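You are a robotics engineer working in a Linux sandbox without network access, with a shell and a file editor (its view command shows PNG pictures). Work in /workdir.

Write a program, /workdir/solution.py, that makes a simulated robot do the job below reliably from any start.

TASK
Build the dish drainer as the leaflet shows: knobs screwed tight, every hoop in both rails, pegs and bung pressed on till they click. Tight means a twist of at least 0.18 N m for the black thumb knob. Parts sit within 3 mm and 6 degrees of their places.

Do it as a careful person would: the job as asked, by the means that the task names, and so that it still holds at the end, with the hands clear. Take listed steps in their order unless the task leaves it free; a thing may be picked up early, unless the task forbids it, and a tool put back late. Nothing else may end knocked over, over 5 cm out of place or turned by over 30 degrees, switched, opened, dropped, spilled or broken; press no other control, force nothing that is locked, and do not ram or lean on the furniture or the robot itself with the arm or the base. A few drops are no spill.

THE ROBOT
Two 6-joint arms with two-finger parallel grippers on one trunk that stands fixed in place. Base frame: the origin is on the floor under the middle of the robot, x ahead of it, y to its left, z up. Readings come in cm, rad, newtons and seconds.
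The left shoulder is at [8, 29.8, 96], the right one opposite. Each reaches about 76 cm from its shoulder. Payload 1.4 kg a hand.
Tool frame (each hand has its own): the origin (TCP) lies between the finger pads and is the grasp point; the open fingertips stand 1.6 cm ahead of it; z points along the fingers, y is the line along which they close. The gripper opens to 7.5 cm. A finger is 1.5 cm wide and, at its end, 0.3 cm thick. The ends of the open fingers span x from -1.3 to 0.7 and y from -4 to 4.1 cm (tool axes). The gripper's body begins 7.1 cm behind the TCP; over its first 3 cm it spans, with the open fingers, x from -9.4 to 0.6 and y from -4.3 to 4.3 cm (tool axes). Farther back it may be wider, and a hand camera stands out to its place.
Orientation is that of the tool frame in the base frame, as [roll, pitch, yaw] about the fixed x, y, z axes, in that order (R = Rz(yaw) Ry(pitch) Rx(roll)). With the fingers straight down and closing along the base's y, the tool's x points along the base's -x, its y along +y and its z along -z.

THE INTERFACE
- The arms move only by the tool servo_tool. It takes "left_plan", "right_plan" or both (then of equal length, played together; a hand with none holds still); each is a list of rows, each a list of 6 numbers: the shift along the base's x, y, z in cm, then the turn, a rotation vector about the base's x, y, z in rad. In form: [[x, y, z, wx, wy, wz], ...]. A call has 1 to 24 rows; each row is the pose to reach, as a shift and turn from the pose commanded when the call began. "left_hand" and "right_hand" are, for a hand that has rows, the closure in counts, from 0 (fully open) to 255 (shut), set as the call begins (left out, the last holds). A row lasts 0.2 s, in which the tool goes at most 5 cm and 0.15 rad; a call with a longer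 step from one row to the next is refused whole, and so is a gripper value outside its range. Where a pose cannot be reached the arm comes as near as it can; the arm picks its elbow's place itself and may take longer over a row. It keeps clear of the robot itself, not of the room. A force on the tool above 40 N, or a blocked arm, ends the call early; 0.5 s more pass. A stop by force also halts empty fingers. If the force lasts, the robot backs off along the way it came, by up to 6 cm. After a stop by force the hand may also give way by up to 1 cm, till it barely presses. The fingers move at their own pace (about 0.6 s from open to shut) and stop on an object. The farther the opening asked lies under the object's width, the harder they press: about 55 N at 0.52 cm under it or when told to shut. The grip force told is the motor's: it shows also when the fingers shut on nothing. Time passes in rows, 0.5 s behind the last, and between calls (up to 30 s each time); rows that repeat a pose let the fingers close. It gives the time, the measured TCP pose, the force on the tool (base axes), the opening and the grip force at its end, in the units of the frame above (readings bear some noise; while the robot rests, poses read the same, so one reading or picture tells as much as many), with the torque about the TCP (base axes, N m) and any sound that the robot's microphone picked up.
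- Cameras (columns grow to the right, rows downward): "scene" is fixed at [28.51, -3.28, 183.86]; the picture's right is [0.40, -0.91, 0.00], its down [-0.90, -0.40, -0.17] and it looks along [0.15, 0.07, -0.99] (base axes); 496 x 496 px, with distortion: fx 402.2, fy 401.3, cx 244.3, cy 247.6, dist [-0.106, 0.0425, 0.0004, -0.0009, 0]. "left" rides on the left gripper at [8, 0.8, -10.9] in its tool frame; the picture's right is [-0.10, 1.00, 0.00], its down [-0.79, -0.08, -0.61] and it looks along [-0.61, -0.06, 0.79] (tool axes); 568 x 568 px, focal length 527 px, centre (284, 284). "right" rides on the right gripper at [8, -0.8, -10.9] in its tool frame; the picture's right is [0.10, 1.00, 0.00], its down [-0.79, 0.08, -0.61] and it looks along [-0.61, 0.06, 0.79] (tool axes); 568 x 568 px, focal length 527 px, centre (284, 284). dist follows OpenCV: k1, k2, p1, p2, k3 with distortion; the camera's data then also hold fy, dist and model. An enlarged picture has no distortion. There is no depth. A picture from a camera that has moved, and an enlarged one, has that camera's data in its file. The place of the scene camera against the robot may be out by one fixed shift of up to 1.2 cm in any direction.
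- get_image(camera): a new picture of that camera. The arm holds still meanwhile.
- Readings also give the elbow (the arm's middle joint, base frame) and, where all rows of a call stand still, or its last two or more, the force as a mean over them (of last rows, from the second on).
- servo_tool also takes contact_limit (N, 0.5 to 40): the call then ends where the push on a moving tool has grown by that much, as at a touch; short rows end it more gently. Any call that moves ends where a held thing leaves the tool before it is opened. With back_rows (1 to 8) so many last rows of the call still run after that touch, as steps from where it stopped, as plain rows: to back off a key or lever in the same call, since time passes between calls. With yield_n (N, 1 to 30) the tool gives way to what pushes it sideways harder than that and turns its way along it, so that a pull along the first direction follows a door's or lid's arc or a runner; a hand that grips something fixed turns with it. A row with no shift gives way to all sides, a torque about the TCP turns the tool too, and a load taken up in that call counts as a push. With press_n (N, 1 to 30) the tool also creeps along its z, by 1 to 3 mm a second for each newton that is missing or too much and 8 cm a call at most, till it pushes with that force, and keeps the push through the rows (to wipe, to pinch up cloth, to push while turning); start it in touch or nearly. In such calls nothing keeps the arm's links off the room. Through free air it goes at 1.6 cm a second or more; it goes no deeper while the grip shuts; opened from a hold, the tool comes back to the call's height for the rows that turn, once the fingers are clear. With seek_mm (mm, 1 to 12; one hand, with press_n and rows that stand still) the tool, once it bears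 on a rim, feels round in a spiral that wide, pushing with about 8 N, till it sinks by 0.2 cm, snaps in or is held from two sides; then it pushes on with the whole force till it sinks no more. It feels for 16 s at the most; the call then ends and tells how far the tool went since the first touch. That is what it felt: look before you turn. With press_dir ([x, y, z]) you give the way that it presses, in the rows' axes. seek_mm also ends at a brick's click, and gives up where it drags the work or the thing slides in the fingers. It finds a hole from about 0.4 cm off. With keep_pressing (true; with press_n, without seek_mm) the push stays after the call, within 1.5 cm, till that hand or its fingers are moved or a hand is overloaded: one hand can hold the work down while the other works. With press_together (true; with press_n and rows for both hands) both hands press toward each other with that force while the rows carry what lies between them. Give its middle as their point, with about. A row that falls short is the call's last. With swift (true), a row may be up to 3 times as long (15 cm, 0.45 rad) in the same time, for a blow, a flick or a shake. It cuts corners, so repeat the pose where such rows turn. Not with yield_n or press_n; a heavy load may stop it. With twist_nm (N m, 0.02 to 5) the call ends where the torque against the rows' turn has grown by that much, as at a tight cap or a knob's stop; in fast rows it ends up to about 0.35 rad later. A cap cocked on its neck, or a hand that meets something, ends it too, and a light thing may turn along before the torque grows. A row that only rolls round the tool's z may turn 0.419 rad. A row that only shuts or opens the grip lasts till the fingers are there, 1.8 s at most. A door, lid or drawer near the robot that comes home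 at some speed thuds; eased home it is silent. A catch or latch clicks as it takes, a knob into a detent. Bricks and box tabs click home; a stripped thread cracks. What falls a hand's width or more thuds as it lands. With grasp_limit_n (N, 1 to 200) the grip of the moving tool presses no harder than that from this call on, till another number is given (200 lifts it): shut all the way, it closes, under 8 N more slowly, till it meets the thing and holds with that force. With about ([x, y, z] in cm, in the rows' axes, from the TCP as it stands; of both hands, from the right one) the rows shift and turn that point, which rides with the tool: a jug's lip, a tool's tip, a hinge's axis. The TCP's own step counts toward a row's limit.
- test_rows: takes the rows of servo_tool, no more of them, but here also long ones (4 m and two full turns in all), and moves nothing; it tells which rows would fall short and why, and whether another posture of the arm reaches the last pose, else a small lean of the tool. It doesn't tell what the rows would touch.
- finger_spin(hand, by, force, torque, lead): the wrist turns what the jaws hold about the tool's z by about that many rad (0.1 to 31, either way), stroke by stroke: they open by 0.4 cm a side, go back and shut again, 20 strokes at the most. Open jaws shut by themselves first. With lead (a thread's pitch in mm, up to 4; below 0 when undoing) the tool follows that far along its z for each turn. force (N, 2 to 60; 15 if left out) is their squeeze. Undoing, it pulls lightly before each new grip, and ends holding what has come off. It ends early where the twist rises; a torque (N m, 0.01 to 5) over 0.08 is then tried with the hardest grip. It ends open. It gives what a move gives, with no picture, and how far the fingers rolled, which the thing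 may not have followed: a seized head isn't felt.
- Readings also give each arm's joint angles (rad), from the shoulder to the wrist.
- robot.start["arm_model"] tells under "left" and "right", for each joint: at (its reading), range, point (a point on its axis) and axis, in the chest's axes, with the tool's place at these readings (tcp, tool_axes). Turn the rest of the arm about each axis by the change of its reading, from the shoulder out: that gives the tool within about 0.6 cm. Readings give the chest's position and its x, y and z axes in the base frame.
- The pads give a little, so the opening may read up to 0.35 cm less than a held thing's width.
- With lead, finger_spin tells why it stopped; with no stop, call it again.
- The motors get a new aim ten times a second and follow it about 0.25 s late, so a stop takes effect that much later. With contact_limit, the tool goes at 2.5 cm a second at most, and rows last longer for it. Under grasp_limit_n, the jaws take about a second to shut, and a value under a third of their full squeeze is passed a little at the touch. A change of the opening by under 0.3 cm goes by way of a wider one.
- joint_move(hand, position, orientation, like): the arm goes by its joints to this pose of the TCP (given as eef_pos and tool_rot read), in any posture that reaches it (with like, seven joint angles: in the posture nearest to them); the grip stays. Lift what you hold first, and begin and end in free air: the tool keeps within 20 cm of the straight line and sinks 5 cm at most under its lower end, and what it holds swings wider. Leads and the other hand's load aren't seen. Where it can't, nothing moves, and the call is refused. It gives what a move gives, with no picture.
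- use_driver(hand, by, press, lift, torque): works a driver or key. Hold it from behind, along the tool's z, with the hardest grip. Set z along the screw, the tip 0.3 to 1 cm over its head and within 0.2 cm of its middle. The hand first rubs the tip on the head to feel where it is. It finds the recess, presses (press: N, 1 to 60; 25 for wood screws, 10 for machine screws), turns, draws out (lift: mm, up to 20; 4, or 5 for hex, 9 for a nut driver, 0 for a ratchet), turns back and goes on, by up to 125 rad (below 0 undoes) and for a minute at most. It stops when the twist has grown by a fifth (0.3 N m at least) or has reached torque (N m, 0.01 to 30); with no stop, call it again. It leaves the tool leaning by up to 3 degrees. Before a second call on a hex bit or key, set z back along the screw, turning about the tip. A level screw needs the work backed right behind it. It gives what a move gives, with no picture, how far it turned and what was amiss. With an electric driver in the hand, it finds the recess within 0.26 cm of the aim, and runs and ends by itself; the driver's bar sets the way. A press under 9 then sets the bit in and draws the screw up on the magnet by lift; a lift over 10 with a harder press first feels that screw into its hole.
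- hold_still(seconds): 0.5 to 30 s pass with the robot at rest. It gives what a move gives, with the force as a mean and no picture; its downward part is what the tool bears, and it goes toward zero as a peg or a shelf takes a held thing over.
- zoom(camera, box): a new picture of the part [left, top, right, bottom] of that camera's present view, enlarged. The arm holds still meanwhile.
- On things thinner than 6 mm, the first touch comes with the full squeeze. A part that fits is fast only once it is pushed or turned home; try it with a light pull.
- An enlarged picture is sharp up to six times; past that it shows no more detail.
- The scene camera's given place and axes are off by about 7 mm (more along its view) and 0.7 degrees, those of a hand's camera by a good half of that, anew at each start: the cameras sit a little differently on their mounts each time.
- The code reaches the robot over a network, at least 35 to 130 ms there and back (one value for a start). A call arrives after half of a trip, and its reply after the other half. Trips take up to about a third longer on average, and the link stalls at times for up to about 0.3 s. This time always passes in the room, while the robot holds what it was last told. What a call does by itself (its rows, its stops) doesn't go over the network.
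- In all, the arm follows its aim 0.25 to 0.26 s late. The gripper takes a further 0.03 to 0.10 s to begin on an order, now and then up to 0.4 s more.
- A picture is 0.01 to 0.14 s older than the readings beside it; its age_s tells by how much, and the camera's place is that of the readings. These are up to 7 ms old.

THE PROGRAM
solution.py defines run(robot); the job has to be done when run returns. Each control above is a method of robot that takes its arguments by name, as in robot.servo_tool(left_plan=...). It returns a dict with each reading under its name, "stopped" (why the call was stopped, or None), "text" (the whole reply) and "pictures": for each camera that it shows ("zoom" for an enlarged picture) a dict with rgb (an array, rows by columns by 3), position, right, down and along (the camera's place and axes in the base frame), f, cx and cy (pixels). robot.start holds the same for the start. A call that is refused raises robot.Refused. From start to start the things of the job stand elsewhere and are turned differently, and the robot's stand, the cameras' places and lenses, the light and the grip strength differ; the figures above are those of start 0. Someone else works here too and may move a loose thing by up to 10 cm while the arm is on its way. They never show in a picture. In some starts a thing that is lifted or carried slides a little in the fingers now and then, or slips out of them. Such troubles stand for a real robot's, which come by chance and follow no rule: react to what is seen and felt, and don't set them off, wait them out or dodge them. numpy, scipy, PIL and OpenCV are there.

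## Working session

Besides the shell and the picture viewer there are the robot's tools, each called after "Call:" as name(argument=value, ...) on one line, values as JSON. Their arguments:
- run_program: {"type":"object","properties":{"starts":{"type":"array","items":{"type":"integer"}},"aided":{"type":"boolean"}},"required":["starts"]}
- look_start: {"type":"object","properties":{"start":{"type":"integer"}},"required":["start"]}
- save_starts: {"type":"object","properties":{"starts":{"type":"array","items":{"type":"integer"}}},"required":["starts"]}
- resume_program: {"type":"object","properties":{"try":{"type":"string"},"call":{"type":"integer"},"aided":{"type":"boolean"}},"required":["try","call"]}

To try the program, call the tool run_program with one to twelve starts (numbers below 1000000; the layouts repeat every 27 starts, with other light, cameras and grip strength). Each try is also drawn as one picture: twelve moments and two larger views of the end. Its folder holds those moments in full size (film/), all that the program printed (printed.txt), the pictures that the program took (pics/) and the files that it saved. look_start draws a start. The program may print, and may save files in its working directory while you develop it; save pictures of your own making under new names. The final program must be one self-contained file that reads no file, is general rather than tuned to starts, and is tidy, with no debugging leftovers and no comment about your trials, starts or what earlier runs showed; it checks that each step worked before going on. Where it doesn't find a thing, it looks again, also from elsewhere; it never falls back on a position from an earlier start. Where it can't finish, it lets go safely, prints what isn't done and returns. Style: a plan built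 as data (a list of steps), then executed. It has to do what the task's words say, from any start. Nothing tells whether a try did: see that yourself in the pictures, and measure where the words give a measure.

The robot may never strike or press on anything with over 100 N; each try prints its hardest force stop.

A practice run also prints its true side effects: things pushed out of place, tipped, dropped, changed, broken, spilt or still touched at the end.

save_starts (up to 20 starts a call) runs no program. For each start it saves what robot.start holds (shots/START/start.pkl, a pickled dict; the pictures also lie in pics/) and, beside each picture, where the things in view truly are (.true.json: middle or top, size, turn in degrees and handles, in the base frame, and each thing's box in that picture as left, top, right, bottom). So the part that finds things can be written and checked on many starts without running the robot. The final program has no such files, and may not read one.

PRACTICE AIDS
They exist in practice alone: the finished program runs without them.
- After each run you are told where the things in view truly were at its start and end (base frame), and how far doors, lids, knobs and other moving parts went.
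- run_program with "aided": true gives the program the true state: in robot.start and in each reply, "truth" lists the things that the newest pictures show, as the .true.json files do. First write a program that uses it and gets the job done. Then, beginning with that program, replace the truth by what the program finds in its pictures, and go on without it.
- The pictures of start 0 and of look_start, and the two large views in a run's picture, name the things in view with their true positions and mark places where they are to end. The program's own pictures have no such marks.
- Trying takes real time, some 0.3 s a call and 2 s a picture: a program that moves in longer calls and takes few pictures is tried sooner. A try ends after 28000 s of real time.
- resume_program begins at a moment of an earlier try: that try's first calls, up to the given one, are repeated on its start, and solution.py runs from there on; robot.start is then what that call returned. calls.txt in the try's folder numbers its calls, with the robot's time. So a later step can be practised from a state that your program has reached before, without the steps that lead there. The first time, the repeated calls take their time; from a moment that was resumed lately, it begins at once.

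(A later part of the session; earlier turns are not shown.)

```bash
cd /workdir && cat src/c_parts.py src/d_arm.py
```

```text
# ---------------------------------------------------------------- shapes

Edge = namedtuple("Edge", "points cue facing merges", defaults=(None, False))


class Shape:
    """Convex solids, and the outlines by which they are known in a picture."""

    def __init__(self, solids, edges=(), cue=None):
        self.solids = solids
        self.edges = [Edge(s.points, cue, merges=True) for s in solids if cue] + list(edges)
        self.radius = max(norm(s.points, axis=1).max() for s in solids)

    @cached_property
    def skin(self):
        return np.vstack([s.skin(min(0.25 + s.radius / 20, 1.5)) for s in self.solids])

    @cached_property
    def corners(self):
        return np.unique(np.vstack([s.triangles.reshape(-1, 3) for s in self.solids]), axis=0)

    def distance(self, points, most):
        """How far the nearest of some points lies outside, if that is less than most."""
        columns = points.T.copy()
        for solid in self.solids:
            near = (abs(columns - solid.middle[:, None]) < solid.half[:, None] + most).all(0)
            if near.any():
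                most = min(most, solid.distance(points[near]).min())
        return most

    def bodies(self, T, margin=0.0):
        return [(solid, T, margin) for solid in self.solids]

    def visible_edges(self, T, view, bodies):
        """The edges that a view shows: places, outward normals and cues."""
        eye = apply(inv(T), view.eye)
        places, normals, cues = [np.zeros((0, 3))], [np.zeros((0, 2))], []
        for edge in self.edges:
            if edge.facing is not None and unit(eye - edge.points.mean(0)) @ edge.facing < 0.15:
                continue
            points, across = outline(view, apply(T, edge.points))
            if len(points):
                others = [(s, T, -0.02) for s in self.solids if s.points is not edge.points]
                keep = ~hidden(view.eye, points, others, 9.0 if edge.merges else 0.998)
                places.append(points[keep])
                normals.append(across[keep])
                cues += [edge.cue] * keep.sum()
        places, normals = np.vstack(places), np.vstack(normals)
        keep = ~hidden(view.eye, places, view.hidden_by + list(bodies))
        return places[keep], normals[keep], np.array(cues, str)[keep]


def rounded(half_x, half_y, radius, z):
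    return np.vstack([circle(radius, z, x * (half_x - radius), y * (half_y - radius), 32)
                      for x in (1, -1) for y in np.linspace(-1, 1, 9)])


FLOOR, RIM, STUD_TOP, PIN_TOP, RING_TOP, DRAIN_TOP = 0.62, 1.55, 3.72, 2.0, 1.82, 1.42
HALF_WIDTH, HALF_LENGTH = 9.8, 19.8
STUDS = [(5, 17), (-5, 17), (5, -6), (-5, -6)]
PINS = [(0, -10.8), (-5.8, -10.8), (-5.8, -16.5)]
RING, DRAIN = (5.18, -14.6), (-0.6, -16.8)
HOOP_HOLES = [-7.5, -4.5, -1.5, 1.5, 4.5, 7.5]


def base_shape():
    a, b = HALF_WIDTH, HALF_LENGTH
    posts = [lathe([(0.3, FLOOR), (0.3, STUD_TOP - 0.15), (0.18, STUD_TOP)], *at) for at in STUDS]
    posts += [lathe([(0.49, FLOOR), (0.49, PIN_TOP - 0.14), (0.35, PIN_TOP)], *at) for at in PINS]
    posts += [lathe([(3.25, FLOOR), (3.25, RING_TOP)], *RING),
              lathe([(1.4, FLOOR), (1.4, DRAIN_TOP)], *DRAIN)]
    walls = [block((s * (a - 0.4), s * a), (1 - b, b - 1), (0, RIM)) for s in (1, -1)]
    walls += [block((1 - a, a - 1), (s * (b - 0.4), s * b), (0, RIM)) for s in (1, -1)]
    edges = [Edge(np.r_[rounded(a, b, 1.6, RIM), rounded(a, b, 1.6, 0.44)], "light"),
             Edge(circle(2.97, RING_TOP, *RING), "any"), Edge(circle(0.93, DRAIN_TOP, *DRAIN), "dark")]
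    return Shape(posts + walls, edges + [Edge(post.points, "dark") for post in posts])


BASE = base_shape()
WHITE_FLOOR = grid(np.array([0, 4, FLOOR]), 7, 12, 1.0)

# Sections through a finger: z, its two ends in x, its two faces outward from the pad.
FINGER = [(1.6, 0.53, -0.71, 0, 0.24), (1.3, 0.53, -0.96, 0, 0.32), (-1.09, 0.53, -2.99, 0.06, 0.75),
          (-4.88, 0.53, -6.18, 0.3, 2.26), (-5.5, 0.53, -8.89, 1.31, 2.58)]
PALM = block((-9.4, 0.7), (-6.5, 6.5), (-10.5, -5.3))
WRIST = lathe([(4.3, -21), (4.3, -10)], x=-4.3)
WRIST_MOTORS = Shape([block((-10, 4), (-4, 4), (-4, 11))])
LINK = block((-4.5, 4.5), (-4.5, 4.5), (-5, 30))
CAMERA = Solid([(x, y, z) for y in (-3.2, 3.2)
                for x, z in ((9.8, -9.5), (6.2, -12.3), (11.5, -11.7), (8, -14.8), (0, -15), (0, -12.5))])


@lru_cache(maxsize=64)
def hand_shape(opening):
    fingers = [Solid([(x, side * (opening / 2 + y), z) for z, *s in piece for x in s[:2] for y in s[2:]])
               for side in (1, -1) for piece in (FINGER[:3], FINGER[2:])]
    return Shape(fingers + [PALM], [Edge(f.points, "dark", merges=True) for f in fingers])


class Assembly:
    """Shapes that are fixed to each other, given as (shape, pose)."""

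    def __init__(self, members):
        self.members = members

    def visible_edges(self, T, view, bodies):
        found = []
        for shape, at in self.members:
            others = [body for other, there in self.members if there is not at
                      for body in other.bodies(T @ there, -0.03)]
            found.append(shape.visible_edges(T @ at, view, others + list(bodies)))
        return [np.concatenate(column) for column in zip(*found)]


ROUND = 24
FINGERTIP = FINGER[0][0]
Grip = namedtuple("Grip", "tool point width pitch cost")


def pinches(point, width, depth, cost=0.0, yaw=0, roll=0):
    """Grips on a point of a part, all round the closing line; the tips pass it by depth."""
    return [Grip(pose(point, downward(yaw, pitch, roll)) @ pose(Z * (depth - FINGERTIP)),
                 np.array(point, float), width, pitch, cost + abs(pitch) / 30)
            for pitch in np.arange(-180, 180, 7.5)]


class Part(Shape):
    """A loose thing. It stands along z as it is mounted, and looks the same in so many turns.

    rests are the rotation vectors, in degrees, by which it can lie on a table, and
    leans those from which it settles into the nearest rest when it is let go.
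    It shows its colour all over, or else at the points of the swatch.
    """

    def __init__(self, name, colour, turns, rests, grips, solids, edges=(), cue=None, leans=(), swatch=None):
        super().__init__(solids, edges, cue)
        self.name, self.colour, self.turns, self.grips = name, colour, turns, grips
        self.points = np.vstack([solid.points for solid in solids])
        self.middle = (self.points.min(0) + self.points.max(0)) / 2
        self.inner = np.vstack([0.75 * s.skin(s.radius / 3) + 0.25 * s.middle for s in solids])
        self.swatch = self.inner if swatch is None else swatch
        self.usual_likeness = {None: 0.55, "steel": 0.55, "wood": 0.62}.get(colour, 0.8)
        arms = self.inner - self.middle
        self.leverage = np.array([norm(np.cross(arms, axis), axis=1).mean() for axis in (X, Y, Z)])
        self.rests = [self.standing(rot(np.multiply(rest, DEG))) for rest in rests]
        self.leans = [rot(lean * DEG) for lean in leans]
        self.ups = np.array([each[2, :3] for rest in self.rests for each in self.alike(rest)])

    def standing(self, rotation):
        """The pose with this rotation that lies on z = 0, its middle over the origin."""
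        return pose([*-(rotation @ self.middle)[:2], -(self.points @ rotation[2]).min()], rotation)

    def settled(self, T):
        """The pose in which the part comes to rest when it is let go on level ground."""
        up = self.ups[np.argmax(self.ups @ T[2, :3])]
        ground = [*apply(T, self.middle)[:2], apply(T, self.points)[:, 2].min()]
        return pose(ground) @ self.standing(rot(swing(T[:3, :3] @ up, Z)) @ T[:3, :3])

    def releases(self, rest):
        """The rotations in which the part can be let go so that it comes to a rest."""
        return [rest[:3, :3]] + [lean for lean in self.leans
                                 if np.isclose(self.settled(pose(rotation=lean))[2, 2], rest[2, 2], atol=1e-3)]

    def alike(self, T, most=ROUND):
        """Poses in which the part looks as it does in the given one."""
        count = min(self.turns, most)
        return [T @ turn(Z * 2 * np.pi * k / count) for k in range(count)]

    def stances(self, rest, step):
        """A way of lying, turned in steps that move its ends by about step."""
        turns = self.turns if abs(rest[2, 2]) > 0.99 else 1
        extent = norm(apply(rest, self.points)[:, :2], axis=1).max()
        count = 1 if turns == ROUND else int(2 * np.pi * extent / step / turns) + 1
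        return [turn(Z * 2 * np.pi * k / count / turns) @ rest for k in range(count)]


def wire(a, b, radius):
    along = pose(a, rot(swing(Z, b - a)))
    return Solid(*(apply(along, np.r_[circle(radius, 0, count=n), circle(radius, norm(b - a), count=n)])
                   for n in (24, 8)))


def hoop_solids():
    side = np.array([(5, 0, 0)] + [(2.8 + 2.2 * np.cos(a), 0, 7.8 + 2.2 * np.sin(a))
                                   for a in np.linspace(0, np.pi / 2, 5)])
    line = np.r_[side, side[::-1] * [-1, 1, 1]]
    return [wire(a, b, 0.26) for a, b in zip(line, line[1:])]


def fin(turned):
    return Solid(apply(turn(Z * turned), [(x, y, z) for half, z in ((2.1, 0), (2.49, 0.4), (2.49, 7.2))
                                          for x in (half, -half) for y in (0.14, -0.14)]))


RAIL_PINCHES = ([(x, 1.1, 0.65, abs(x) / 2) for x in (0, -3, 3, -8, 8, -11.5, 11.5)]
                + [(x, 1.6, 0.65, 2 + abs(x) / 2) for x in (0, -3, 3)] + [(0, 1.65, 0.35, 4)])
RAIL = Part("rail", "wood", 2, [0 * X, 90 * X],
            [grip for x, z, depth, cost in RAIL_PINCHES for grip in pinches((x, 0, z), 2.4, depth, cost)]
            + [grip for x in (0, -3, 3, -10, 10) for grip in pinches((x, -0.7, 1), 2.0, 0.45, 2 + abs(x) / 2, roll=90)],
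            [Solid(list(itertools.product(np.linspace(-12.8, 12.8, 9), (-1.2, 1.2), (0, 2))))],
            [Edge(circle(0.3, 2, x), "dark", Z) for x in (-11.5, *HOOP_HOLES, 11.5)], "wood",
            [-36 * X, -40 * X, -44 * X])
KNOB = Part("knob", "black", ROUND, [0 * Y, 87 * Y, 180 * Y],
            pinches(1.15 * Z, 2.7, 0.7) + pinches(0.95 * Z, 2.7, 0.35, 2) + pinches(1.35 * Z, 2.7, 0.35, 3),
            [lathe([(0.98, 0.4), (1.36, 0.65), (1.36, 1.63), (1.21, 1.8)]), lathe([(0.98, 0), (0.98, 0.5)])],
            [Edge(circle(0.35, 0), "dark", -Z)], "dark", np.outer([8, 16, 24, 32, 95, 103], Y))
BUNG = Part("bung", "red", ROUND, [0 * Y, 62 * Y, 90 * Y, 180 * Y],
            pinches(1.55 * Z, 2.6, 0.35) + pinches(1.15 * Z, 2.6, 0.35, 2),
            [lathe([(1.3, 0.86), (1.3, 1.8), (1.14, 2.0)]), lathe([(0.77, 0), (0.93, 0.16), (0.93, 0.96)])],
            cue="red", leans=np.outer([8, 16, 24, 30, 97, 104], Y))
HOOP = Part("hoop", None, 2, [90 * X],
            [grip for roll in (22, -22, 34, -34, 46, -46)
             for grip in pinches((0, 0, 10), 0.5, 1.0, (abs(roll) - 22) / 12, roll=roll)],
            hoop_solids(), cue="any")
CUP = Part("cup", "steel", ROUND, [0 * Y, 90 * Y], pinches(6.6 * Z, 5.8, 1.4), [lathe([(2.9, 0), (2.9, 8)])],
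           [Edge(circle(2.9, 8), "grey", Z), Edge(circle(2.68, 8), "dark", Z)], "any", swatch=circle(1.7, 7.8))
DIVIDER = Part("divider", "teal", 4, [0 * Y, 63.64 * (X + Y)],
               [grip for yaw in (0, 22.5, 45, 67.5) for grip in pinches(8.9 * Z, 1.4, 0.6, yaw=yaw)],
               [fin(0), fin(np.pi / 2), lathe([(0.69, 7), (0.69, 9.65), (0.54, 9.8)])], cue="teal")
PEG = Part("peg", "teal", ROUND, [0 * Y, 95 * Y],
           pinches(7.5 * Z, 1.4, 1.4) + pinches(6 * Z, 1.46, 0.4, 2) + pinches(3 * Z, 1.53, 0.35, 5),
           [lathe([(0.784, 1.5), (0.678, 8.83), (0.43, 9.4)]), lathe([(1.474, 0), (1.474, 0.54), (0.784, 1.7)])],
           cue="teal")
STAND = Part("hoop stand", "wood", 2, [0 * X], [],
             [block((x - 1.05, x + 1.05), (-13.8, 13.8), (0.3, 2.6)) for x in (-5, 5)]
             + [block((-6.2, 6.2), (-13.8, 13.8), (0, 0.4))], cue="wood")
STAND_SLOTS = [pose((0, y, 0.4)) for y in (-11.5, -6.9, -2.3, 2.3, 6.9, 11.5)]
SHEET = np.array([(x, y, z) for x, z in ((0, 0.2), (15, 26.3)) for y in np.linspace(-21, 21, 9)])
LEAFLET = Shape([Solid(np.r_[SHEET, SHEET * [1, 1, 0]])], [Edge(SHEET, "light")])
MAT = Shape([block((-18.1, 18.1), (-41.1, 41.1), (-40, 0))], [Edge(rounded(18.1, 41.1, 2.5, 0), "blue")])


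# ---------------------------------------------------------------- arms

OPEN = 7.5
STIFFNESS = np.array([80, 80, 80, 10, 10, 10]) * 100.0  # N cm per rad

# What calibration finds, and how large each error may be expected to be.
OFFSETS, SAG, FOOT, TIP, MOUNT = np.split(np.arange(24), [6, 12, 15, 18])
ERROR_SIZES = np.repeat([3 * DEG, 1 * DEG, 1.5, 0.6, 0.35, 0.5 * DEG], [6, 6, 3, 3, 3, 3])


class Trouble(Exception):
    """Something did not go as planned; the step may be tried again."""


class Link:
    """The robot, its newest readings, and the arm whose order it is known to hold."""

    def __init__(self, robot):
        self.robot = robot
        self.readings = robot.start
        self.heard = ""
        self.in_step = None

    def call(self, name, **arguments):
        try:
            reply = getattr(self.robot, name)(**arguments)
        except self.robot.Refused as refusal:
            raise Trouble(f"{name} was refused: {refusal}") from None
        if "left_eef_pos" in reply:
            self.readings = reply
        self.heard += str(reply.get("heard", ""))
        return reply

    def picture(self, camera, box=None):
        if box is None:
            return self.call("get_image", camera=camera)["pictures"][camera]
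        return self.call("zoom", camera=camera, box=box)["pictures"]["zoom"]


class Chain:
    """An arm's links. Its angles count from the upright, stretched arm."""

    AXES = (Z, Y, Y, Y, X, Z)

    def __init__(self, model, chest):
        at, limits, points, axes = (np.delete(model[key], 2, axis=0)
                                    for key in ("at", "range", "point", "axis"))
        points = points + chest
        tool = pose(np.add(model["tcp"], chest), np.transpose(model["tool_axes"]))
        wrist = points[5] + axes[5] * ((points[4] - points[5]) @ axes[5])
        self.foot = np.r_[points[0, :2], points[1, 2]]
        self.lengths = norm(np.diff([self.foot, *points[1:4], wrist], axis=0), axis=1)
        self.steps = [self.foot, *(self.lengths[:, None] * [X, Z, Z, Z]), np.zeros(3)]
        self.to_tool = (tool[:3, 3] - wrist) @ tool[:3, :3]
        q = self.angles(tool)
        signs = np.sign((self.joint_axes(self.frames(q)) * axes).sum(1))
        self.limits = np.sort(q[:, None] + signs[:, None] * (limits - at[:, None]))
        self.limits[2, 0] = 0.3

    def frames(self, q):
        """The frame behind each joint, then the tool's."""
        found = [np.eye(4)]
        for step, axis, value in zip(self.steps, self.AXES, q):
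            found.append(found[-1] @ pose(step, rot(axis * value)))
        return np.array(found[1:] + [found[-1] @ pose(self.to_tool)])

    def tool(self, q):
        return self.frames(q)[-1]

    def joint_axes(self, frames):
        return np.einsum("kij,kj->ki", frames[:6, :3, :3], self.AXES)

    def torques(self, q, point, force):
        """What a force at a point of the tool does to each joint."""
        frames = self.frames(q)
        levers = apply(frames[-1], point) - frames[:6, :3, 3]
        return (np.cross(levers, force) * self.joint_axes(frames)).sum(1)

    def angles(self, tool):
        out, upper, fore, last = self.lengths
        x, y, z = tool[:3, 3] - tool[:3, :3] @ self.to_tool - self.foot
        heading = math.atan2(y, x)
        R = rot(-Z * heading) @ tool[:3, :3]
        slope = math.atan2(R[0, 2], R[2, 2]) % (2 * np.pi)
        r, z = math.hypot(x, y) - out - last * math.sin(slope), z - last * math.cos(slope)
        cosine = (r * r + z * z - upper ** 2 - fore ** 2) / (2 * upper * fore)
        elbow = math.acos(max(-1, min(1, cosine)))
        shoulder = math.atan2(r, z) - math.atan2(fore * math.sin(elbow), upper + fore * math.cos(elbow))
        return np.array([heading, shoulder, elbow, slope - shoulder - elbow,
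                         math.atan2(-R[1, 2], math.hypot(R[1, 0], R[1, 1])), math.atan2(R[1, 0], R[1, 1])])

    def room(self, q):
        """How far the nearest joint is from its limit."""
        return min((q - self.limits[:, 0]).min(), (self.limits[:, 1] - q).min())


class Arm:
    """One arm, driven in true poses: its calibration stands between them and the readings."""

    def __init__(self, link, side):
        start = link.robot.start
        self.link, self.side = link, side
        self.chain = Chain(start["arm_model"][side], start["chest position"])
        self.order = self.reading
        self.given_mount = inv(self.reading) @ camera_of(start["pictures"][side])
        self.errors = np.zeros(len(ERROR_SIZES))
        self.sightings = []
        self.balance = np.ones(3)
        self.held = self.grip = None
        self.waiting_yaw = 0.0
        self.hold = np.eye(4)

    def read(self, name):
        return np.array(self.link.readings[f"{self.side}_{name}"])

    @property
    def reading(self):
        return pose(self.read("eef_pos"), Rotation.from_euler("xyz", self.read("tool_rot")).as_matrix())

    @property
    def opening(self):
        return max(float(self.read("gripper_width")), 0.0)

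    @property
    def gripping(self):
        return self.held is not None and abs(self.opening - self.grip.width + 0.1) < 0.3

    @property
    def tool(self):
        return self.corrected(self.reading, self.errors)

    @property
    def aim(self):
        return self.corrected(self.order, self.errors)

    def joint_errors(self, q, errors):
        return errors[OFFSETS] + errors[SAG] * self.chain.torques(q, (-4, 0, -12), -Z / 30)

    def corrected(self, reading, errors):
        q = self.chain.angles(reading)
        return pose(errors[FOOT]) @ self.chain.tool(q + self.joint_errors(q, errors)) @ pose(errors[TIP])

    def uncorrected(self, tool):
        true = q = self.angles(tool)
        for _ in range(2):
            q = true - self.joint_errors(q, self.errors)
        return self.chain.tool(q)

    def angles(self, tool):
        return self.chain.angles(pose(-self.errors[FOOT]) @ tool @ pose(-self.errors[TIP]))

    def placed(self, q):
        return pose(self.errors[FOOT]) @ self.chain.tool(q) @ pose(self.errors[TIP])

    def frames(self, tool):
        return pose(self.errors[FOOT]) @ self.chain.frames(self.angles(tool))

    def room(self, tool):
        q = self.angles(tool)
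        return min(self.chain.room(q), self.chain.room(q - self.errors[OFFSETS]))

    @property
    def mount(self):
        return changed(self.given_mount, self.errors[MOUNT])

    def view(self, picture):
        tool = self.tool
        return View(picture, tool @ self.mount, hand_shape(round(self.opening, 1)).bodies(tool, 0.12), self.balance)

    def foresight(self, tool):
        """What the camera would take in from a pose, with the hand open."""
        blank = self.link.robot.start["pictures"][self.side]
        return View(blank, tool @ self.mount, hand_shape(OPEN).bodies(tool, 0.6))

    def look(self):
        return self.view(self.link.picture(self.side))

    def note(self, reading, camera, information, slack):
        """Keeps where the camera was found: in the room or, with no reading, on the hand."""
        doubt = inv(information + 1e-2 * np.eye(6))
        doubt += np.diag(np.repeat([slack, 2 * slack * DEG], 3) ** 2)
        self.sightings.append((reading, camera, inv(np.linalg.cholesky(doubt))))

    def calibrate(self):
        """Fits the errors to all sightings; returns how far off each of them is left."""
        def misses(scaled):
            errors = scaled * ERROR_SIZES
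            mount = changed(self.given_mount, errors[MOUNT])
            return np.concatenate([scaled] + [
                weight @ change(camera, mount if reading is None else self.corrected(reading, errors) @ mount)
                for reading, camera, weight in self.sightings])

        result = least_squares(misses, self.errors / ERROR_SIZES + 1e-2, loss="soft_l1", f_scale=2,
                               max_nfev=25, ftol=1e-4)
        self.errors = result.x * ERROR_SIZES
        return norm(result.fun[len(ERROR_SIZES):].reshape(-1, 6), axis=1)

    def renew_order(self):
        """A stop or a move by joints leaves the robot with orders of its own; this sets a known one."""
        reading = self.reading
        with contextlib.suppress(Trouble):
            self.link.call("joint_move", hand=self.side, position=self.read("eef_pos").tolist(),
                           orientation=self.read("tool_rot").tolist(), like=self.read("joint angles").tolist())
            self.order, self.link.in_step = reading, self

    def play(self, poses, rest=0, **options):
        """Moves through true poses, a row each if the speed limits allow; tells of a wanted stop."""
        if poses and self.link.in_step is not self:
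            self.renew_order()
        orders, haste = [self.order], 3 if options.get("swift") else 1
        for tool in poses:
            orders += between(orders[-1], self.uncorrected(tool), 4.8 * haste, 0.145 * haste)
        orders = orders[1:] + orders[-1:] * rest
        for first in range(0, len(orders), 24):
            batch = orders[first:first + 24]
            options[f"{self.side}_plan"] = [change(self.order, T).tolist() for T in batch]
            reply = self.link.call("servo_tool", **options)
            self.order = batch[-1]
            if reply["stopped"] or "short" in reply["text"]:
                self.order, self.link.in_step = self.reading, None
                if reply["stopped"] and options.keys() & {"twist_nm", "press_n", "contact_limit"}:
                    return True
                if poses or reply["stopped"]:
                    raise Trouble(f"the {self.side} arm was stopped: {reply['stopped'] or 'out of reach'}")
        return False

    def line(self, tool, pace=1.5, rest=0):
        self.play(between(self.aim, tool, pace, 0.1), rest)

    def pushing(self, tool, force):
        """The order under which the soft arm, held at a pose, pushes with a force."""
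        q = self.angles(tool)
        return self.placed(q + self.chain.torques(q, (0, 0, 0), force) / STIFFNESS)

    def press(self, force, rest=5, **options):
        """Bears straight down with a force."""
        down = unit(change(self.order, self.uncorrected(raised(self.aim, -1)))[:3])
        self.play([], rest, press_n=force, press_dir=down.tolist(), **options)
        self.order, self.link.in_step = self.reading, None

    def set_opening(self, opening):
        counts = int(np.clip(round(255 * (1 - opening / OPEN)), 0, 255))
        self.play([], rest=2, **{f"{self.side}_hand": counts})
```

```bash
cd /workdir && cat src/e_bench.py
```

```text
# ---------------------------------------------------------------- the bench

MAT_THICKNESS = 0.7
HIGHEST_TABLE = 77.0
TALLEST = 11.5
TRUNK = {"platform": block((-30, 16.5), (-45, 45), (0, 90)), "shoulders": block((-30, 12.5), (-37, 37), (0, 101))}
BERTH = block((-15, 36), (-12.5, 12.5), (0, 140))
STOCK = {STAND: 1, RAIL: 2, DIVIDER: 1, PEG: 3, BUNG: 1, CUP: 1, KNOB: 4, HOOP: 6}


class Match(namedtuple("Match", "likeness pose view count support leaning", defaults=(1000, 0.0, False))):
    """Matches in one view are ranked by how many edges speak for them."""

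    @property
    def evidence(self):
        return (self.likeness - 0.35 - 0.06 * self.leaning) * self.count

    @property
    def upright(self):
        return self.pose[2, 2] > 0.99

    def __lt__(self, other):
        return self.evidence < other.evidence

    def __gt__(self, other):
        return self.evidence > other.evidence


class Thing:
    """A shape on the table. It is sure once it has been seen from close by."""

    def __init__(self, shape, T):
        self.shape, self.pose, self.origin = shape, T, T
        self.mounted = self.finished = self.leaning = False
        self.sure = shape is HOOP

    @property
    def middle(self):
        return apply(self.pose, self.shape.middle)


@lru_cache(maxsize=64)
def whole_hand(opening):
    return Shape(hand_shape(opening).solids + [WRIST, CAMERA])


def arm_bodies(arm, tool):
    return whole_hand(OPEN).bodies(tool, 2.0) + [(LINK, T, 1.0) for T in arm.frames(tool)[1:3]]


class Bench:
    """What is known of the table, and how the arms get about over it."""

    def __init__(self, robot):
        self.link = Link(robot)
        self.arms = [Arm(self.link, side) for side in ("left", "right")]
        self.at_work = None
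        self.things, self.refuted = [], []
        self.furniture = dict(TRUNK)
        self.lots = np.random.default_rng(0)
        self.table = HIGHEST_TABLE
        self.mat = self.mat_yaw = self.area = self.base = None
        self.scene_error = np.eye(4)
        self.scene_balance = np.ones(3)
        self.whole_scene = None

    def gap(self, shape, T, ignore=(), enough=3.0):
        """The least room between a shape and what is on and round the table."""
        skin = apply(T, shape.skin)
        low, high = skin.min(0) - enough, skin.max(0) + enough
        least = min([enough] + [solid.distance(skin).min() for solid in self.furniture.values()
                                if not solid.beyond(low, high)])
        for thing in self.things:
            at = thing.pose[:3, 3]
            if least > 0 and thing not in ignore and norm(at - np.clip(at, low, high)) < thing.shape.radius:
                relative = inv(T) @ thing.pose
                least = shape.distance(apply(relative, thing.shape.skin), least)
                if least < 1.0:
                    least = thing.shape.distance(apply(inv(relative), shape.corners), least)
        return least

    def floor_gap(self, shape, T):
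        if self.mat is None:
            return np.inf
        skin = apply(T, shape.skin)
        return (skin - self.on_ground(skin))[:, 2].min()

    def wrist_gap(self, arm, tool):
        """The room round an arm's wrist, and between its end and where the other arm waits."""
        wrist = arm.frames(tool)[3]
        y = sum(other.chain.foot[1] + other.errors[FOOT][1] for other in self.arms if other is not arm)
        points = np.r_[apply(tool, whole_hand(OPEN).corners), apply(wrist, WRIST_MOTORS.corners)]
        return min(BERTH.distance(points - y * Y).min(), self.gap(WRIST_MOTORS, wrist, [arm.held]),
                   self.floor_gap(WRIST_MOTORS, wrist))

    def arm_gap(self, arm, tool):
        moving = [(whole_hand(round(arm.opening, 1)), tool)]
        if arm.held:
            moving.append((arm.held.shape, tool @ arm.hold))
        gaps = [min(self.gap(*each, [arm.held]), self.floor_gap(*each)) for each in moving]
        return min(self.wrist_gap(arm, tool), *gaps)

    def routes(self, arm, start, goal, detours):
        """Ways between two poses: over ever greater heights or, as detours, drawn by lot."""
        def lifted(tool, height):
            q = arm.angles(raised(tool, max(height - tool[2, 3], 0)))
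            limits = arm.chain.limits + [0.06, -0.06]
            return np.clip(np.clip(q, *limits.T), *(limits.T + arm.errors[OFFSETS]))

        for rise in self.lots.uniform(6, 28, 100) if detours else (0, 3, 6, 10, 14, 20, 28):
            height = min(start[2, 3], goal[2, 3]) + rise
            first, last = (lifted(pose(self.lots.normal(0, 3 * detours, 3)) @ end, height) for end in (start, goal))
            middle = [np.where(self.lots.random(6) < 0.5, first, last)] if detours else []
            corners, poses = [arm.angles(start), first, *middle, last, arm.angles(goal)], []
            for a, b in zip(corners, corners[1:]):
                count = int((abs(b - a) / [0.07, 0.08, 0.1, 0.1, 0.1, 0.12]).max()) + 1
                poses += [arm.placed(q) for q in np.linspace(a, b, count + 1)[1:]]
            yield poses

    def travel(self, arm, goal, rest=3):
        """Goes to a pose by the lowest way that is clear."""
        def tightness(poses):
            """Less than the usual room will do only next to a tight start or goal."""
            total = 0
            for tool in poses:
                wish = min([2.5] + [gap + 0.3 * norm(change(end, tool) * [1, 1, 1, 8, 8, 8]) for end, gap in ends])
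                gap = self.arm_gap(arm, tool) + 0.3
                if gap < min(wish, 0.8):
                    return np.inf
                total += max(wish - gap, 0)
            return total

        ends = [(end, self.arm_gap(arm, end)) for end in (arm.aim, goal)]
        least, best = np.inf, None
        for detours in (False, True):
            for poses in self.routes(arm, arm.aim, goal, detours):
                if least and (cost := tightness(poses)) < least:
                    least, best = cost, poses
            if best:
                arm.play(best, rest)
                return
        raise Trouble(f"the {arm.side} arm has no clear way")

    def home(self, arm, yaw):
        return pose(arm.chain.foot + arm.errors[FOOT], rot(Z * yaw * DEG)) @ pose((16, 0, 8), downward(0, 20))

    def choose_home(self, arm):
        """Lets an arm wait turned outward if it would hide the table from the fixed camera."""
        eye = np.array(self.link.robot.start["pictures"]["scene"]["position"])
        table = grid(np.array([55, 0, HIGHEST_TABLE]), 15, 30, 3)
        yaws = np.sign(arm.chain.foot[1]) * np.arange(0, 121, 20)
        arm.waiting_yaw = min(yaws, key=lambda yaw: abs(yaw) / 1500
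                              + hidden(eye, table, arm_bodies(arm, self.home(arm, yaw))).mean())

    def park(self, arm):
        home = self.home(arm, arm.waiting_yaw)
        if norm(change(arm.aim, home)) > 0.5:
            self.travel(arm, home, rest=0)

    def scene_view(self, points=None):
        """An enlarged picture from the fixed camera, of some points or of all it sees."""
        size = len(self.link.robot.start["pictures"]["scene"]["rgb"])
        box = [0, 0, size, size] if points is None else self.whole_scene.box_round(points)
        picture = self.link.picture("scene", box)
        bodies = [body for arm in self.arms for body in arm_bodies(arm, arm.tool)]
        return View(picture, self.scene_error @ camera_of(picture), bodies, self.scene_balance)

    def base_in(self, view):
        """The best fit of the base, anywhere in reach, and the enlarged view that confirms it."""
        def merit(found):
            return found.support * min(found.count, 60)

        places = np.array(list(itertools.product(range(30, 80), range(-35, 35), (70, 75, 80))), float)
        stances = [turn(Z * yaw * DEG) for yaw in range(0, 360, 5)]
        rough = max((fit(BASE, T, [view], (1, 1, 3, 0.7, 0.7, 3))
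                     for T in search(BASE, view, stances, places, 0.7, 12)), key=merit).pose
        view = self.scene_view(apply(rough, circle(HALF_LENGTH + 4, 0)))
        return max((fit(BASE, rough @ turn(Z * yaw), [view], (0.6, 0.6, 1.5, 0.5, 0.5, 1))
                    for yaw in (0, np.pi)), key=merit), view

    def find_base(self):
        self.whole_scene = self.scene_view()
        for points in (None, *(circle(30, HIGHEST_TABLE, 52, y) for y in (0, 20, -20))):
            found, view = self.base_in(self.whole_scene if points is None else self.scene_view(points))
            if found.support > 0.35 and found.count > 60:
                break
        else:
            raise Trouble("the base is not to be seen")
        self.scene_balance = self.scene_balance * view.whitening(apply(found.pose, WHITE_FLOOR))
        level = turn(swing(found.pose[:3, 2], Z), found.pose[:3, 3])
        self.scene_error = level @ self.scene_error
        self.base = Thing(BASE, level @ found.pose)
        self.things = [self.base]
        self.whole_scene = self.scene_view()
        x, _, z = self.base.pose[:3, 3]
        self.furniture["leaflet"] = block((x + 14, 150), (-150, 150), (0, z + 35))

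    def viewpoints(self, arm, targets, distance, count, lean=1.0):
        """Clear poses, drawn by lot, from which the hand camera faces one of the targets."""
        found = []
        for _ in range(40 * count):
            axes = downward(*self.lots.uniform((-110, -30, -30), (110, 40, 30)) * lean)
            target = targets[self.lots.integers(len(targets))]
            tool = pose(target - axes @ apply(arm.mount, distance * unit(Z - 0.15 * Y)), axes)
            if arm.room(tool) > 0.15 and self.arm_gap(arm, tool) > 2.5:
                found.append(tool)
            if len(found) == count:
                break
        return found

    def calibrate(self, arm):
        """Finds the errors of an arm's readings by looking at the base from many sides."""
        base, used = self.base.pose, [np.zeros(6)]
        arm.sightings = []
        for k in range(20):
            first = len(used) == 1
            targets = apply(base, [(0, 0, 0)] if first else [(0, y, 0) for y in (-13, -8, 0, 8, 13)])
            options = self.viewpoints(arm, targets, 42 if first else (34, 38, 31)[k % 3], 25, 0.4 if first else 1)
            if not options:
                continue
            tool = max(options, key=lambda T: norm((arm.angles(T) - used) * [2, 1, 1, 1, 2, 1], axis=1).min())
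            arm.set_opening((OPEN, 2.5, 5.0, 1.0)[k % 4])
            self.travel(arm, tool)
            picture = self.link.picture(arm.side)
            in_hand = View(picture, arm.mount)
            found = fit(hand_shape(round(arm.opening, 2)), np.eye(4), [in_hand],
                        np.full(6, 0.3 if first else 0.08), frame=pose(in_hand.eye))
            if found.support > 0.5:
                arm.note(None, inv(found.pose) @ in_hand.camera, found.information, 0.05)
                arm.calibrate()
            view = arm.view(picture)
            doubt = np.array([1, 1, 1, 2, 2, 2]) * max(1.2 - 0.2 * len(used), 0.3)
            guesses = [base]
            if len(used) < 4:
                places = base[:3, 3] + list(itertools.product(range(-10, 11), range(-10, 11), (-4, -2, 0, 2, 4)))
                stances = [pose(rotation=rot(Z * yaw * DEG) @ base[:3, :3]) for yaw in range(-9, 10, 3)]
                guesses += search(BASE, view, stances, places, 0.7)
            fits = [fit(BASE, T, [view], doubt, frame=pose(view.eye)) for T in guesses]
            fits = [fit(BASE, found.pose, [view], doubt / 2, frame=pose(view.eye)) for found in fits]
            found = max(fits, key=lambda found: (found.support - 0.2) * found.count)
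            if found.support > 0.45:
                arm.note(arm.reading, base @ inv(found.pose) @ view.camera, found.information, 0.06)
                used.append(arm.angles(tool))
                if first:
                    arm.balance = arm.balance * view.whitening(apply(found.pose, WHITE_FLOOR))
                if (arm.calibrate() < 6)[[s[0] is not None for s in arm.sightings]].sum() >= 12:
                    break
        else:
            raise Trouble(f"the {arm.side} arm could not be calibrated")
        arm.set_opening(OPEN)

    def shift_base(self, T):
        """Takes a new pose for the base and for all that is mounted on it."""
        motion = T @ inv(self.base.pose)
        for thing in self.things:
            if thing.mounted or thing is self.base:
                thing.pose = motion @ thing.pose

    def level_base(self):
        T = self.base.pose
        self.shift_base(pose([*T[:2, 3], self.table + MAT_THICKNESS], rot(Z * math.atan2(T[1, 0], T[0, 0]))))

    def assembly(self, whole):
        """The base with its rails, or with all that sits firmly on it, and the bodies that may hide them."""
        members = [thing for thing in self.things if thing is self.base or (thing.mounted and thing.shape is RAIL)
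                   or (whole and thing.finished and thing.shape not in (HOOP, DIVIDER))]
        shape = Assembly([(thing.shape, inv(self.base.pose) @ thing.pose) for thing in members])
        return shape, self.bodies(*members)

    def refind_base(self, view):
        """Looks for the base anywhere near its last place; tells whether it was there."""
        self.level_base()
        shape, bodies = self.assembly(whole=True)
        T = self.base.pose
        stances = [pose(rotation=rot(Z * yaw * DEG) @ T[:3, :3]) for yaw in range(-24, 25, 2)]
        fits = [fit(shape, guess, [view], (0.5, 0.5, 0.15, 0.2, 0.2, 1.5), bodies)
                for guess in [T] + search(shape, view, stances, grid(T[:3, 3], 12, 12, 0.6), 0.5, 8)]
        found = max(fits, key=lambda found: (found.support - 0.35) * found.count)
        if found.support > 0.45:
            self.shift_base(found.pose)
            self.level_base()
        return found.support > 0.45

    def find_fixture(self, shape, places, rotation=np.eye(3)):
        view = self.whole_scene
        stances = [pose(rotation=rot(Z * yaw * DEG) @ rotation) for yaw in range(-30, 31, 2)]
        fits = [fit(shape, T, [view], (1, 1, 1e-3, 1e-3, 1e-3, 2)) for T in search(shape, view, stances, places, 0.8)]
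        return max(fits, key=lambda found: found.support)

    def find_mat(self):
        """Takes the table, and the walls round it, from where the mat lies."""
        base = self.base.pose
        found = self.find_fixture(MAT, grid(base[:3, 3], 20, 25, 1.0), base[:3, :3])
        if found.support < 0.4:
            raise Trouble("the mat is not to be seen")
        self.table = base[2, 3] - MAT_THICKNESS
        self.mat, self.mat_yaw = Solid(apply(found.pose, MAT.solids[0].points)), rotvec(found.pose)[2]
        (near, right, _), (far, left, _) = self.mat.points.min(0), self.mat.points.max(0)
        self.furniture["wall"] = block((-50, 150), (right - 99, right - 17.5), (0, 200))
        self.area = np.array([(near - 4, right - 18), (far + 18, left + 17.5)])

    def find_leaflet(self):
        behind = np.r_[self.mat.points[:, 0].max() + 9, self.mat.middle[1], self.table]
        found = self.find_fixture(LEAFLET, grid(behind, 10, 40, 1.0))
        if found.support > 0.4:
            self.furniture["leaflet"] = Solid(apply(found.pose, LEAFLET.solids[0].points))

    def inside_mat(self, points):
        return -self.mat.distance(np.c_[points[:, :2], np.full(len(points), self.table - 20)])

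    def on_ground(self, points):
        """The points brought down onto the table, the mat or the base."""
        z = self.table + MAT_THICKNESS * (self.inside_mat(points) > 0)
        in_base = (abs(apply(inv(self.base.pose), points)[:, :2]) < (HALF_WIDTH, HALF_LENGTH)).all(1)
        return np.c_[points[:, :2], np.where(in_base, self.base.pose[2, 3] + FLOOR, z)]

    def bodies(self, *but):
        return [(self.furniture["leaflet"], np.eye(4), 0.5)] + [
            body for thing in self.things if thing not in but
            for body in thing.shape.bodies(thing.pose, -0.15 if thing is self.base else 0.15)]

    def in_sight(self, view, points, bodies):
        return view.shows(points) & ~hidden(view.eye, points, view.hidden_by + bodies)

    def match(self, part, guess, view, bodies, slack, lean=0.02):
        """Fits a part to a view; the likeness, from 0 to 1, counts outline and colour.

        Shifting or turning may move the part's sides by slack, and tilting by lean.
        """
        if self.in_sight(view, apply(guess, part.inner), bodies).mean() < 0.2:
            return Match(0.0, guess, view)
        turns = np.array([lean, lean, slack]) / np.sqrt(guess[:3, :3] ** 2 @ part.leverage ** 2) / DEG
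        found = fit(part, guess, [view], (slack, slack, min(slack, 0.3), *turns), bodies,
                    pose(apply(guess, part.middle)))
        seen = self.in_sight(view, apply(found.pose, part.inner), bodies).mean()
        swatch = apply(found.pose, part.swatch)
        swatch = swatch[self.in_sight(view, swatch, bodies)]
        coloured = view.has_colour(part.colour, swatch).sum() / max(len(swatch), 1)
        likeness = found.support * min(coloured / 0.85, 1) * min(seen / 0.45, 0.8 + 0.2 * seen)
        usual = guess[2, :3] @ part.rests[0][2, :3] > 0.8
        return Match(likeness * (1.0 if usual else 0.95), found.pose, view, found.count, found.support)

    def spot(self, part, view, places, bodies, keep=4, lean=0.02):
        """The best matches for a part at rest on one of the places."""
        places = self.on_ground(places)
        places = places[((places[:, :2] > self.area[0]) & (places[:, :2] < self.area[1])).all(1)]
        middles = [places + apply(rest, part.swatch.mean(0)) for rest in part.rests]
        places = places[np.any([view.has_colour(part.colour, middle) for middle in middles], axis=0)]
        places = places[self.in_sight(view, places + apply(part.rests[0], part.middle), bodies)]
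        if not len(places):
            return []
        slack = 0.3 + part.radius / 80
        guesses = [guess for k, rest in enumerate(part.rests)
                   for guess in search(part, view, part.stances(rest, 2 * slack), places, slack, 2 if k else keep)]
        return [self.match(part, guess, view, bodies, slack, lean) for guess in guesses]

    def all_of(self, part):
        return [thing for thing in self.things if thing.shape is part]

    def missing(self):
        return [part for part, count in STOCK.items() if len(self.all_of(part)) < count]

    def vacant(self, part, T, but=None):
        """Whether a part could be there without passing through a known thing."""
        inner = apply(T, part.inner)
        inside = [solid.distance(apply(inv(at), inner)) < 0 for solid, at, _ in self.bodies(but)]
        within = [solid.distance(apply(inv(T) @ thing.pose, thing.shape.skin)).min()
                  for thing in self.things if thing is not but for solid in part.solids]
        return np.any(inside, axis=0).mean() < 0.15 and min(within) > -0.9

    def agreement(self, part, matches):
        """How well two views from different places, and no earlier close look, speak for a part."""
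        best = max(matches)
        second = max((m.likeness for m in matches if norm(m.view.eye - best.view.eye) > 8), default=0)
        middle = apply(best.pose, part.middle)
        doubts = sum(thing.shape is part and norm(thing.middle - middle) < 1.5 for thing in self.refuted)
        return min(best.likeness, second + 0.1) - 0.1 * doubts

    def take_stock(self, views, leads):
        """Adds the missing things that the newest view and one from elsewhere agree on."""
        places = grid(np.r_[self.area.mean(0), self.table], *np.ptp(self.area, axis=0) / 2, 0.5)

        for part in STOCK:
            if part not in self.missing() or (part in (RAIL, HOOP) and not self.all_of(STAND)):
                continue
            bodies, bar = self.bodies(), max(0.74 - 0.012 * len(views), 0.72 * part.usual_likeness, 0.45)
            for matches in leads[part]:
                matches.append(self.match(part, max(matches).pose, views[-1], bodies, 0.4, 0.2))
            for new in self.spot(part, views[-1], places, bodies, 3 + 2 * STOCK[part], 0.2):
                if new.likeness > 0.4 and self.vacant(part, new.pose):
                    leads[part].append([new] + [self.match(part, new.pose, view, bodies, 0.4, 0.2) for view in views[:-1]])
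            for matches in sorted(leads[part], key=lambda lead: -self.agreement(part, lead)):
                T = max(matches, key=lambda m: m.likeness - norm(m.view.eye - m.pose[:3, 3]) / 300).pose
                if self.agreement(part, matches) > bar and part in self.missing() and self.vacant(part, T):
                    self.things.append(Thing(part, T))
                    if part is STAND:
                        self.things += [Thing(HOOP, T @ slot) for slot in STAND_SLOTS]

    def sweep(self):
        """Views of the table, first from the fixed camera, then by hand wherever least was seen."""
        cells = grid(np.r_[self.area.mean(0), self.table + 2], *np.ptp(self.area, axis=0) / 2, 3.0)
        cells = cells[self.furniture["leaflet"].distance(cells) > 0]
        weights = 1 / (1 + (np.maximum(-self.inside_mat(cells), 0) / 6) ** 2)
        tiles = list(grid(np.r_[self.mat.middle[:2] + [4, 0], self.table], 14, 42, 28))
        for thing in self.refuted[-1:]:
            weights += 3 * (norm(cells - thing.middle, axis=1) < 14)
            tiles.insert(0, thing.middle)
        for middle in tiles:
            yield self.scene_view(middle + circle(24, 3))
        while True:
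            options = []
            for arm in self.arms:
                targets = self.lots.choice(cells, 40, p=weights / weights.sum())
                for tool in self.viewpoints(arm, targets, self.lots.uniform(32, 44), 12):
                    blank = arm.foresight(tool)
                    shown = blank.shows(cells, 30) & self.in_sight(blank, cells, self.bodies())
                    options.append((shown * np.minimum(48 / norm(cells - blank.eye, axis=1), 1) ** 3, arm, tool))
            shown, arm, tool = max(options, key=lambda option: option[0] @ weights)
            weights = weights * (1 - 0.8 * shown)
            self.call_on(arm)
            self.travel(arm, tool)
            yield arm.look()

    def survey(self):
        """Looks round until nothing is missing."""
        self.call_on(None)
        views, leads = [], {part: [] for part in STOCK}
        for view in itertools.islice(self.sweep(), 30):
            views.append(view)
            self.take_stock(views, leads)
            view.cues.clear()
            if not self.missing():
                return
        raise Trouble(f"a {self.missing()[0].name} is not to be found")

    @contextlib.contextmanager
    def keeping_high(self):
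        """Keeps the hands above anything that may stand on the table."""
        self.furniture["unseen"] = block((18, 150), (-150, 150), (0, self.table + TALLEST))
        try:
            yield
        finally:
            del self.furniture["unseen"]

    def call_on(self, arm):
        """Gets every other arm out of the way, first the one that has been at work."""
        for other in sorted(self.arms, key=lambda other: other is not self.at_work):
            if other is not arm:
                self.park(other)
        self.at_work = arm
```

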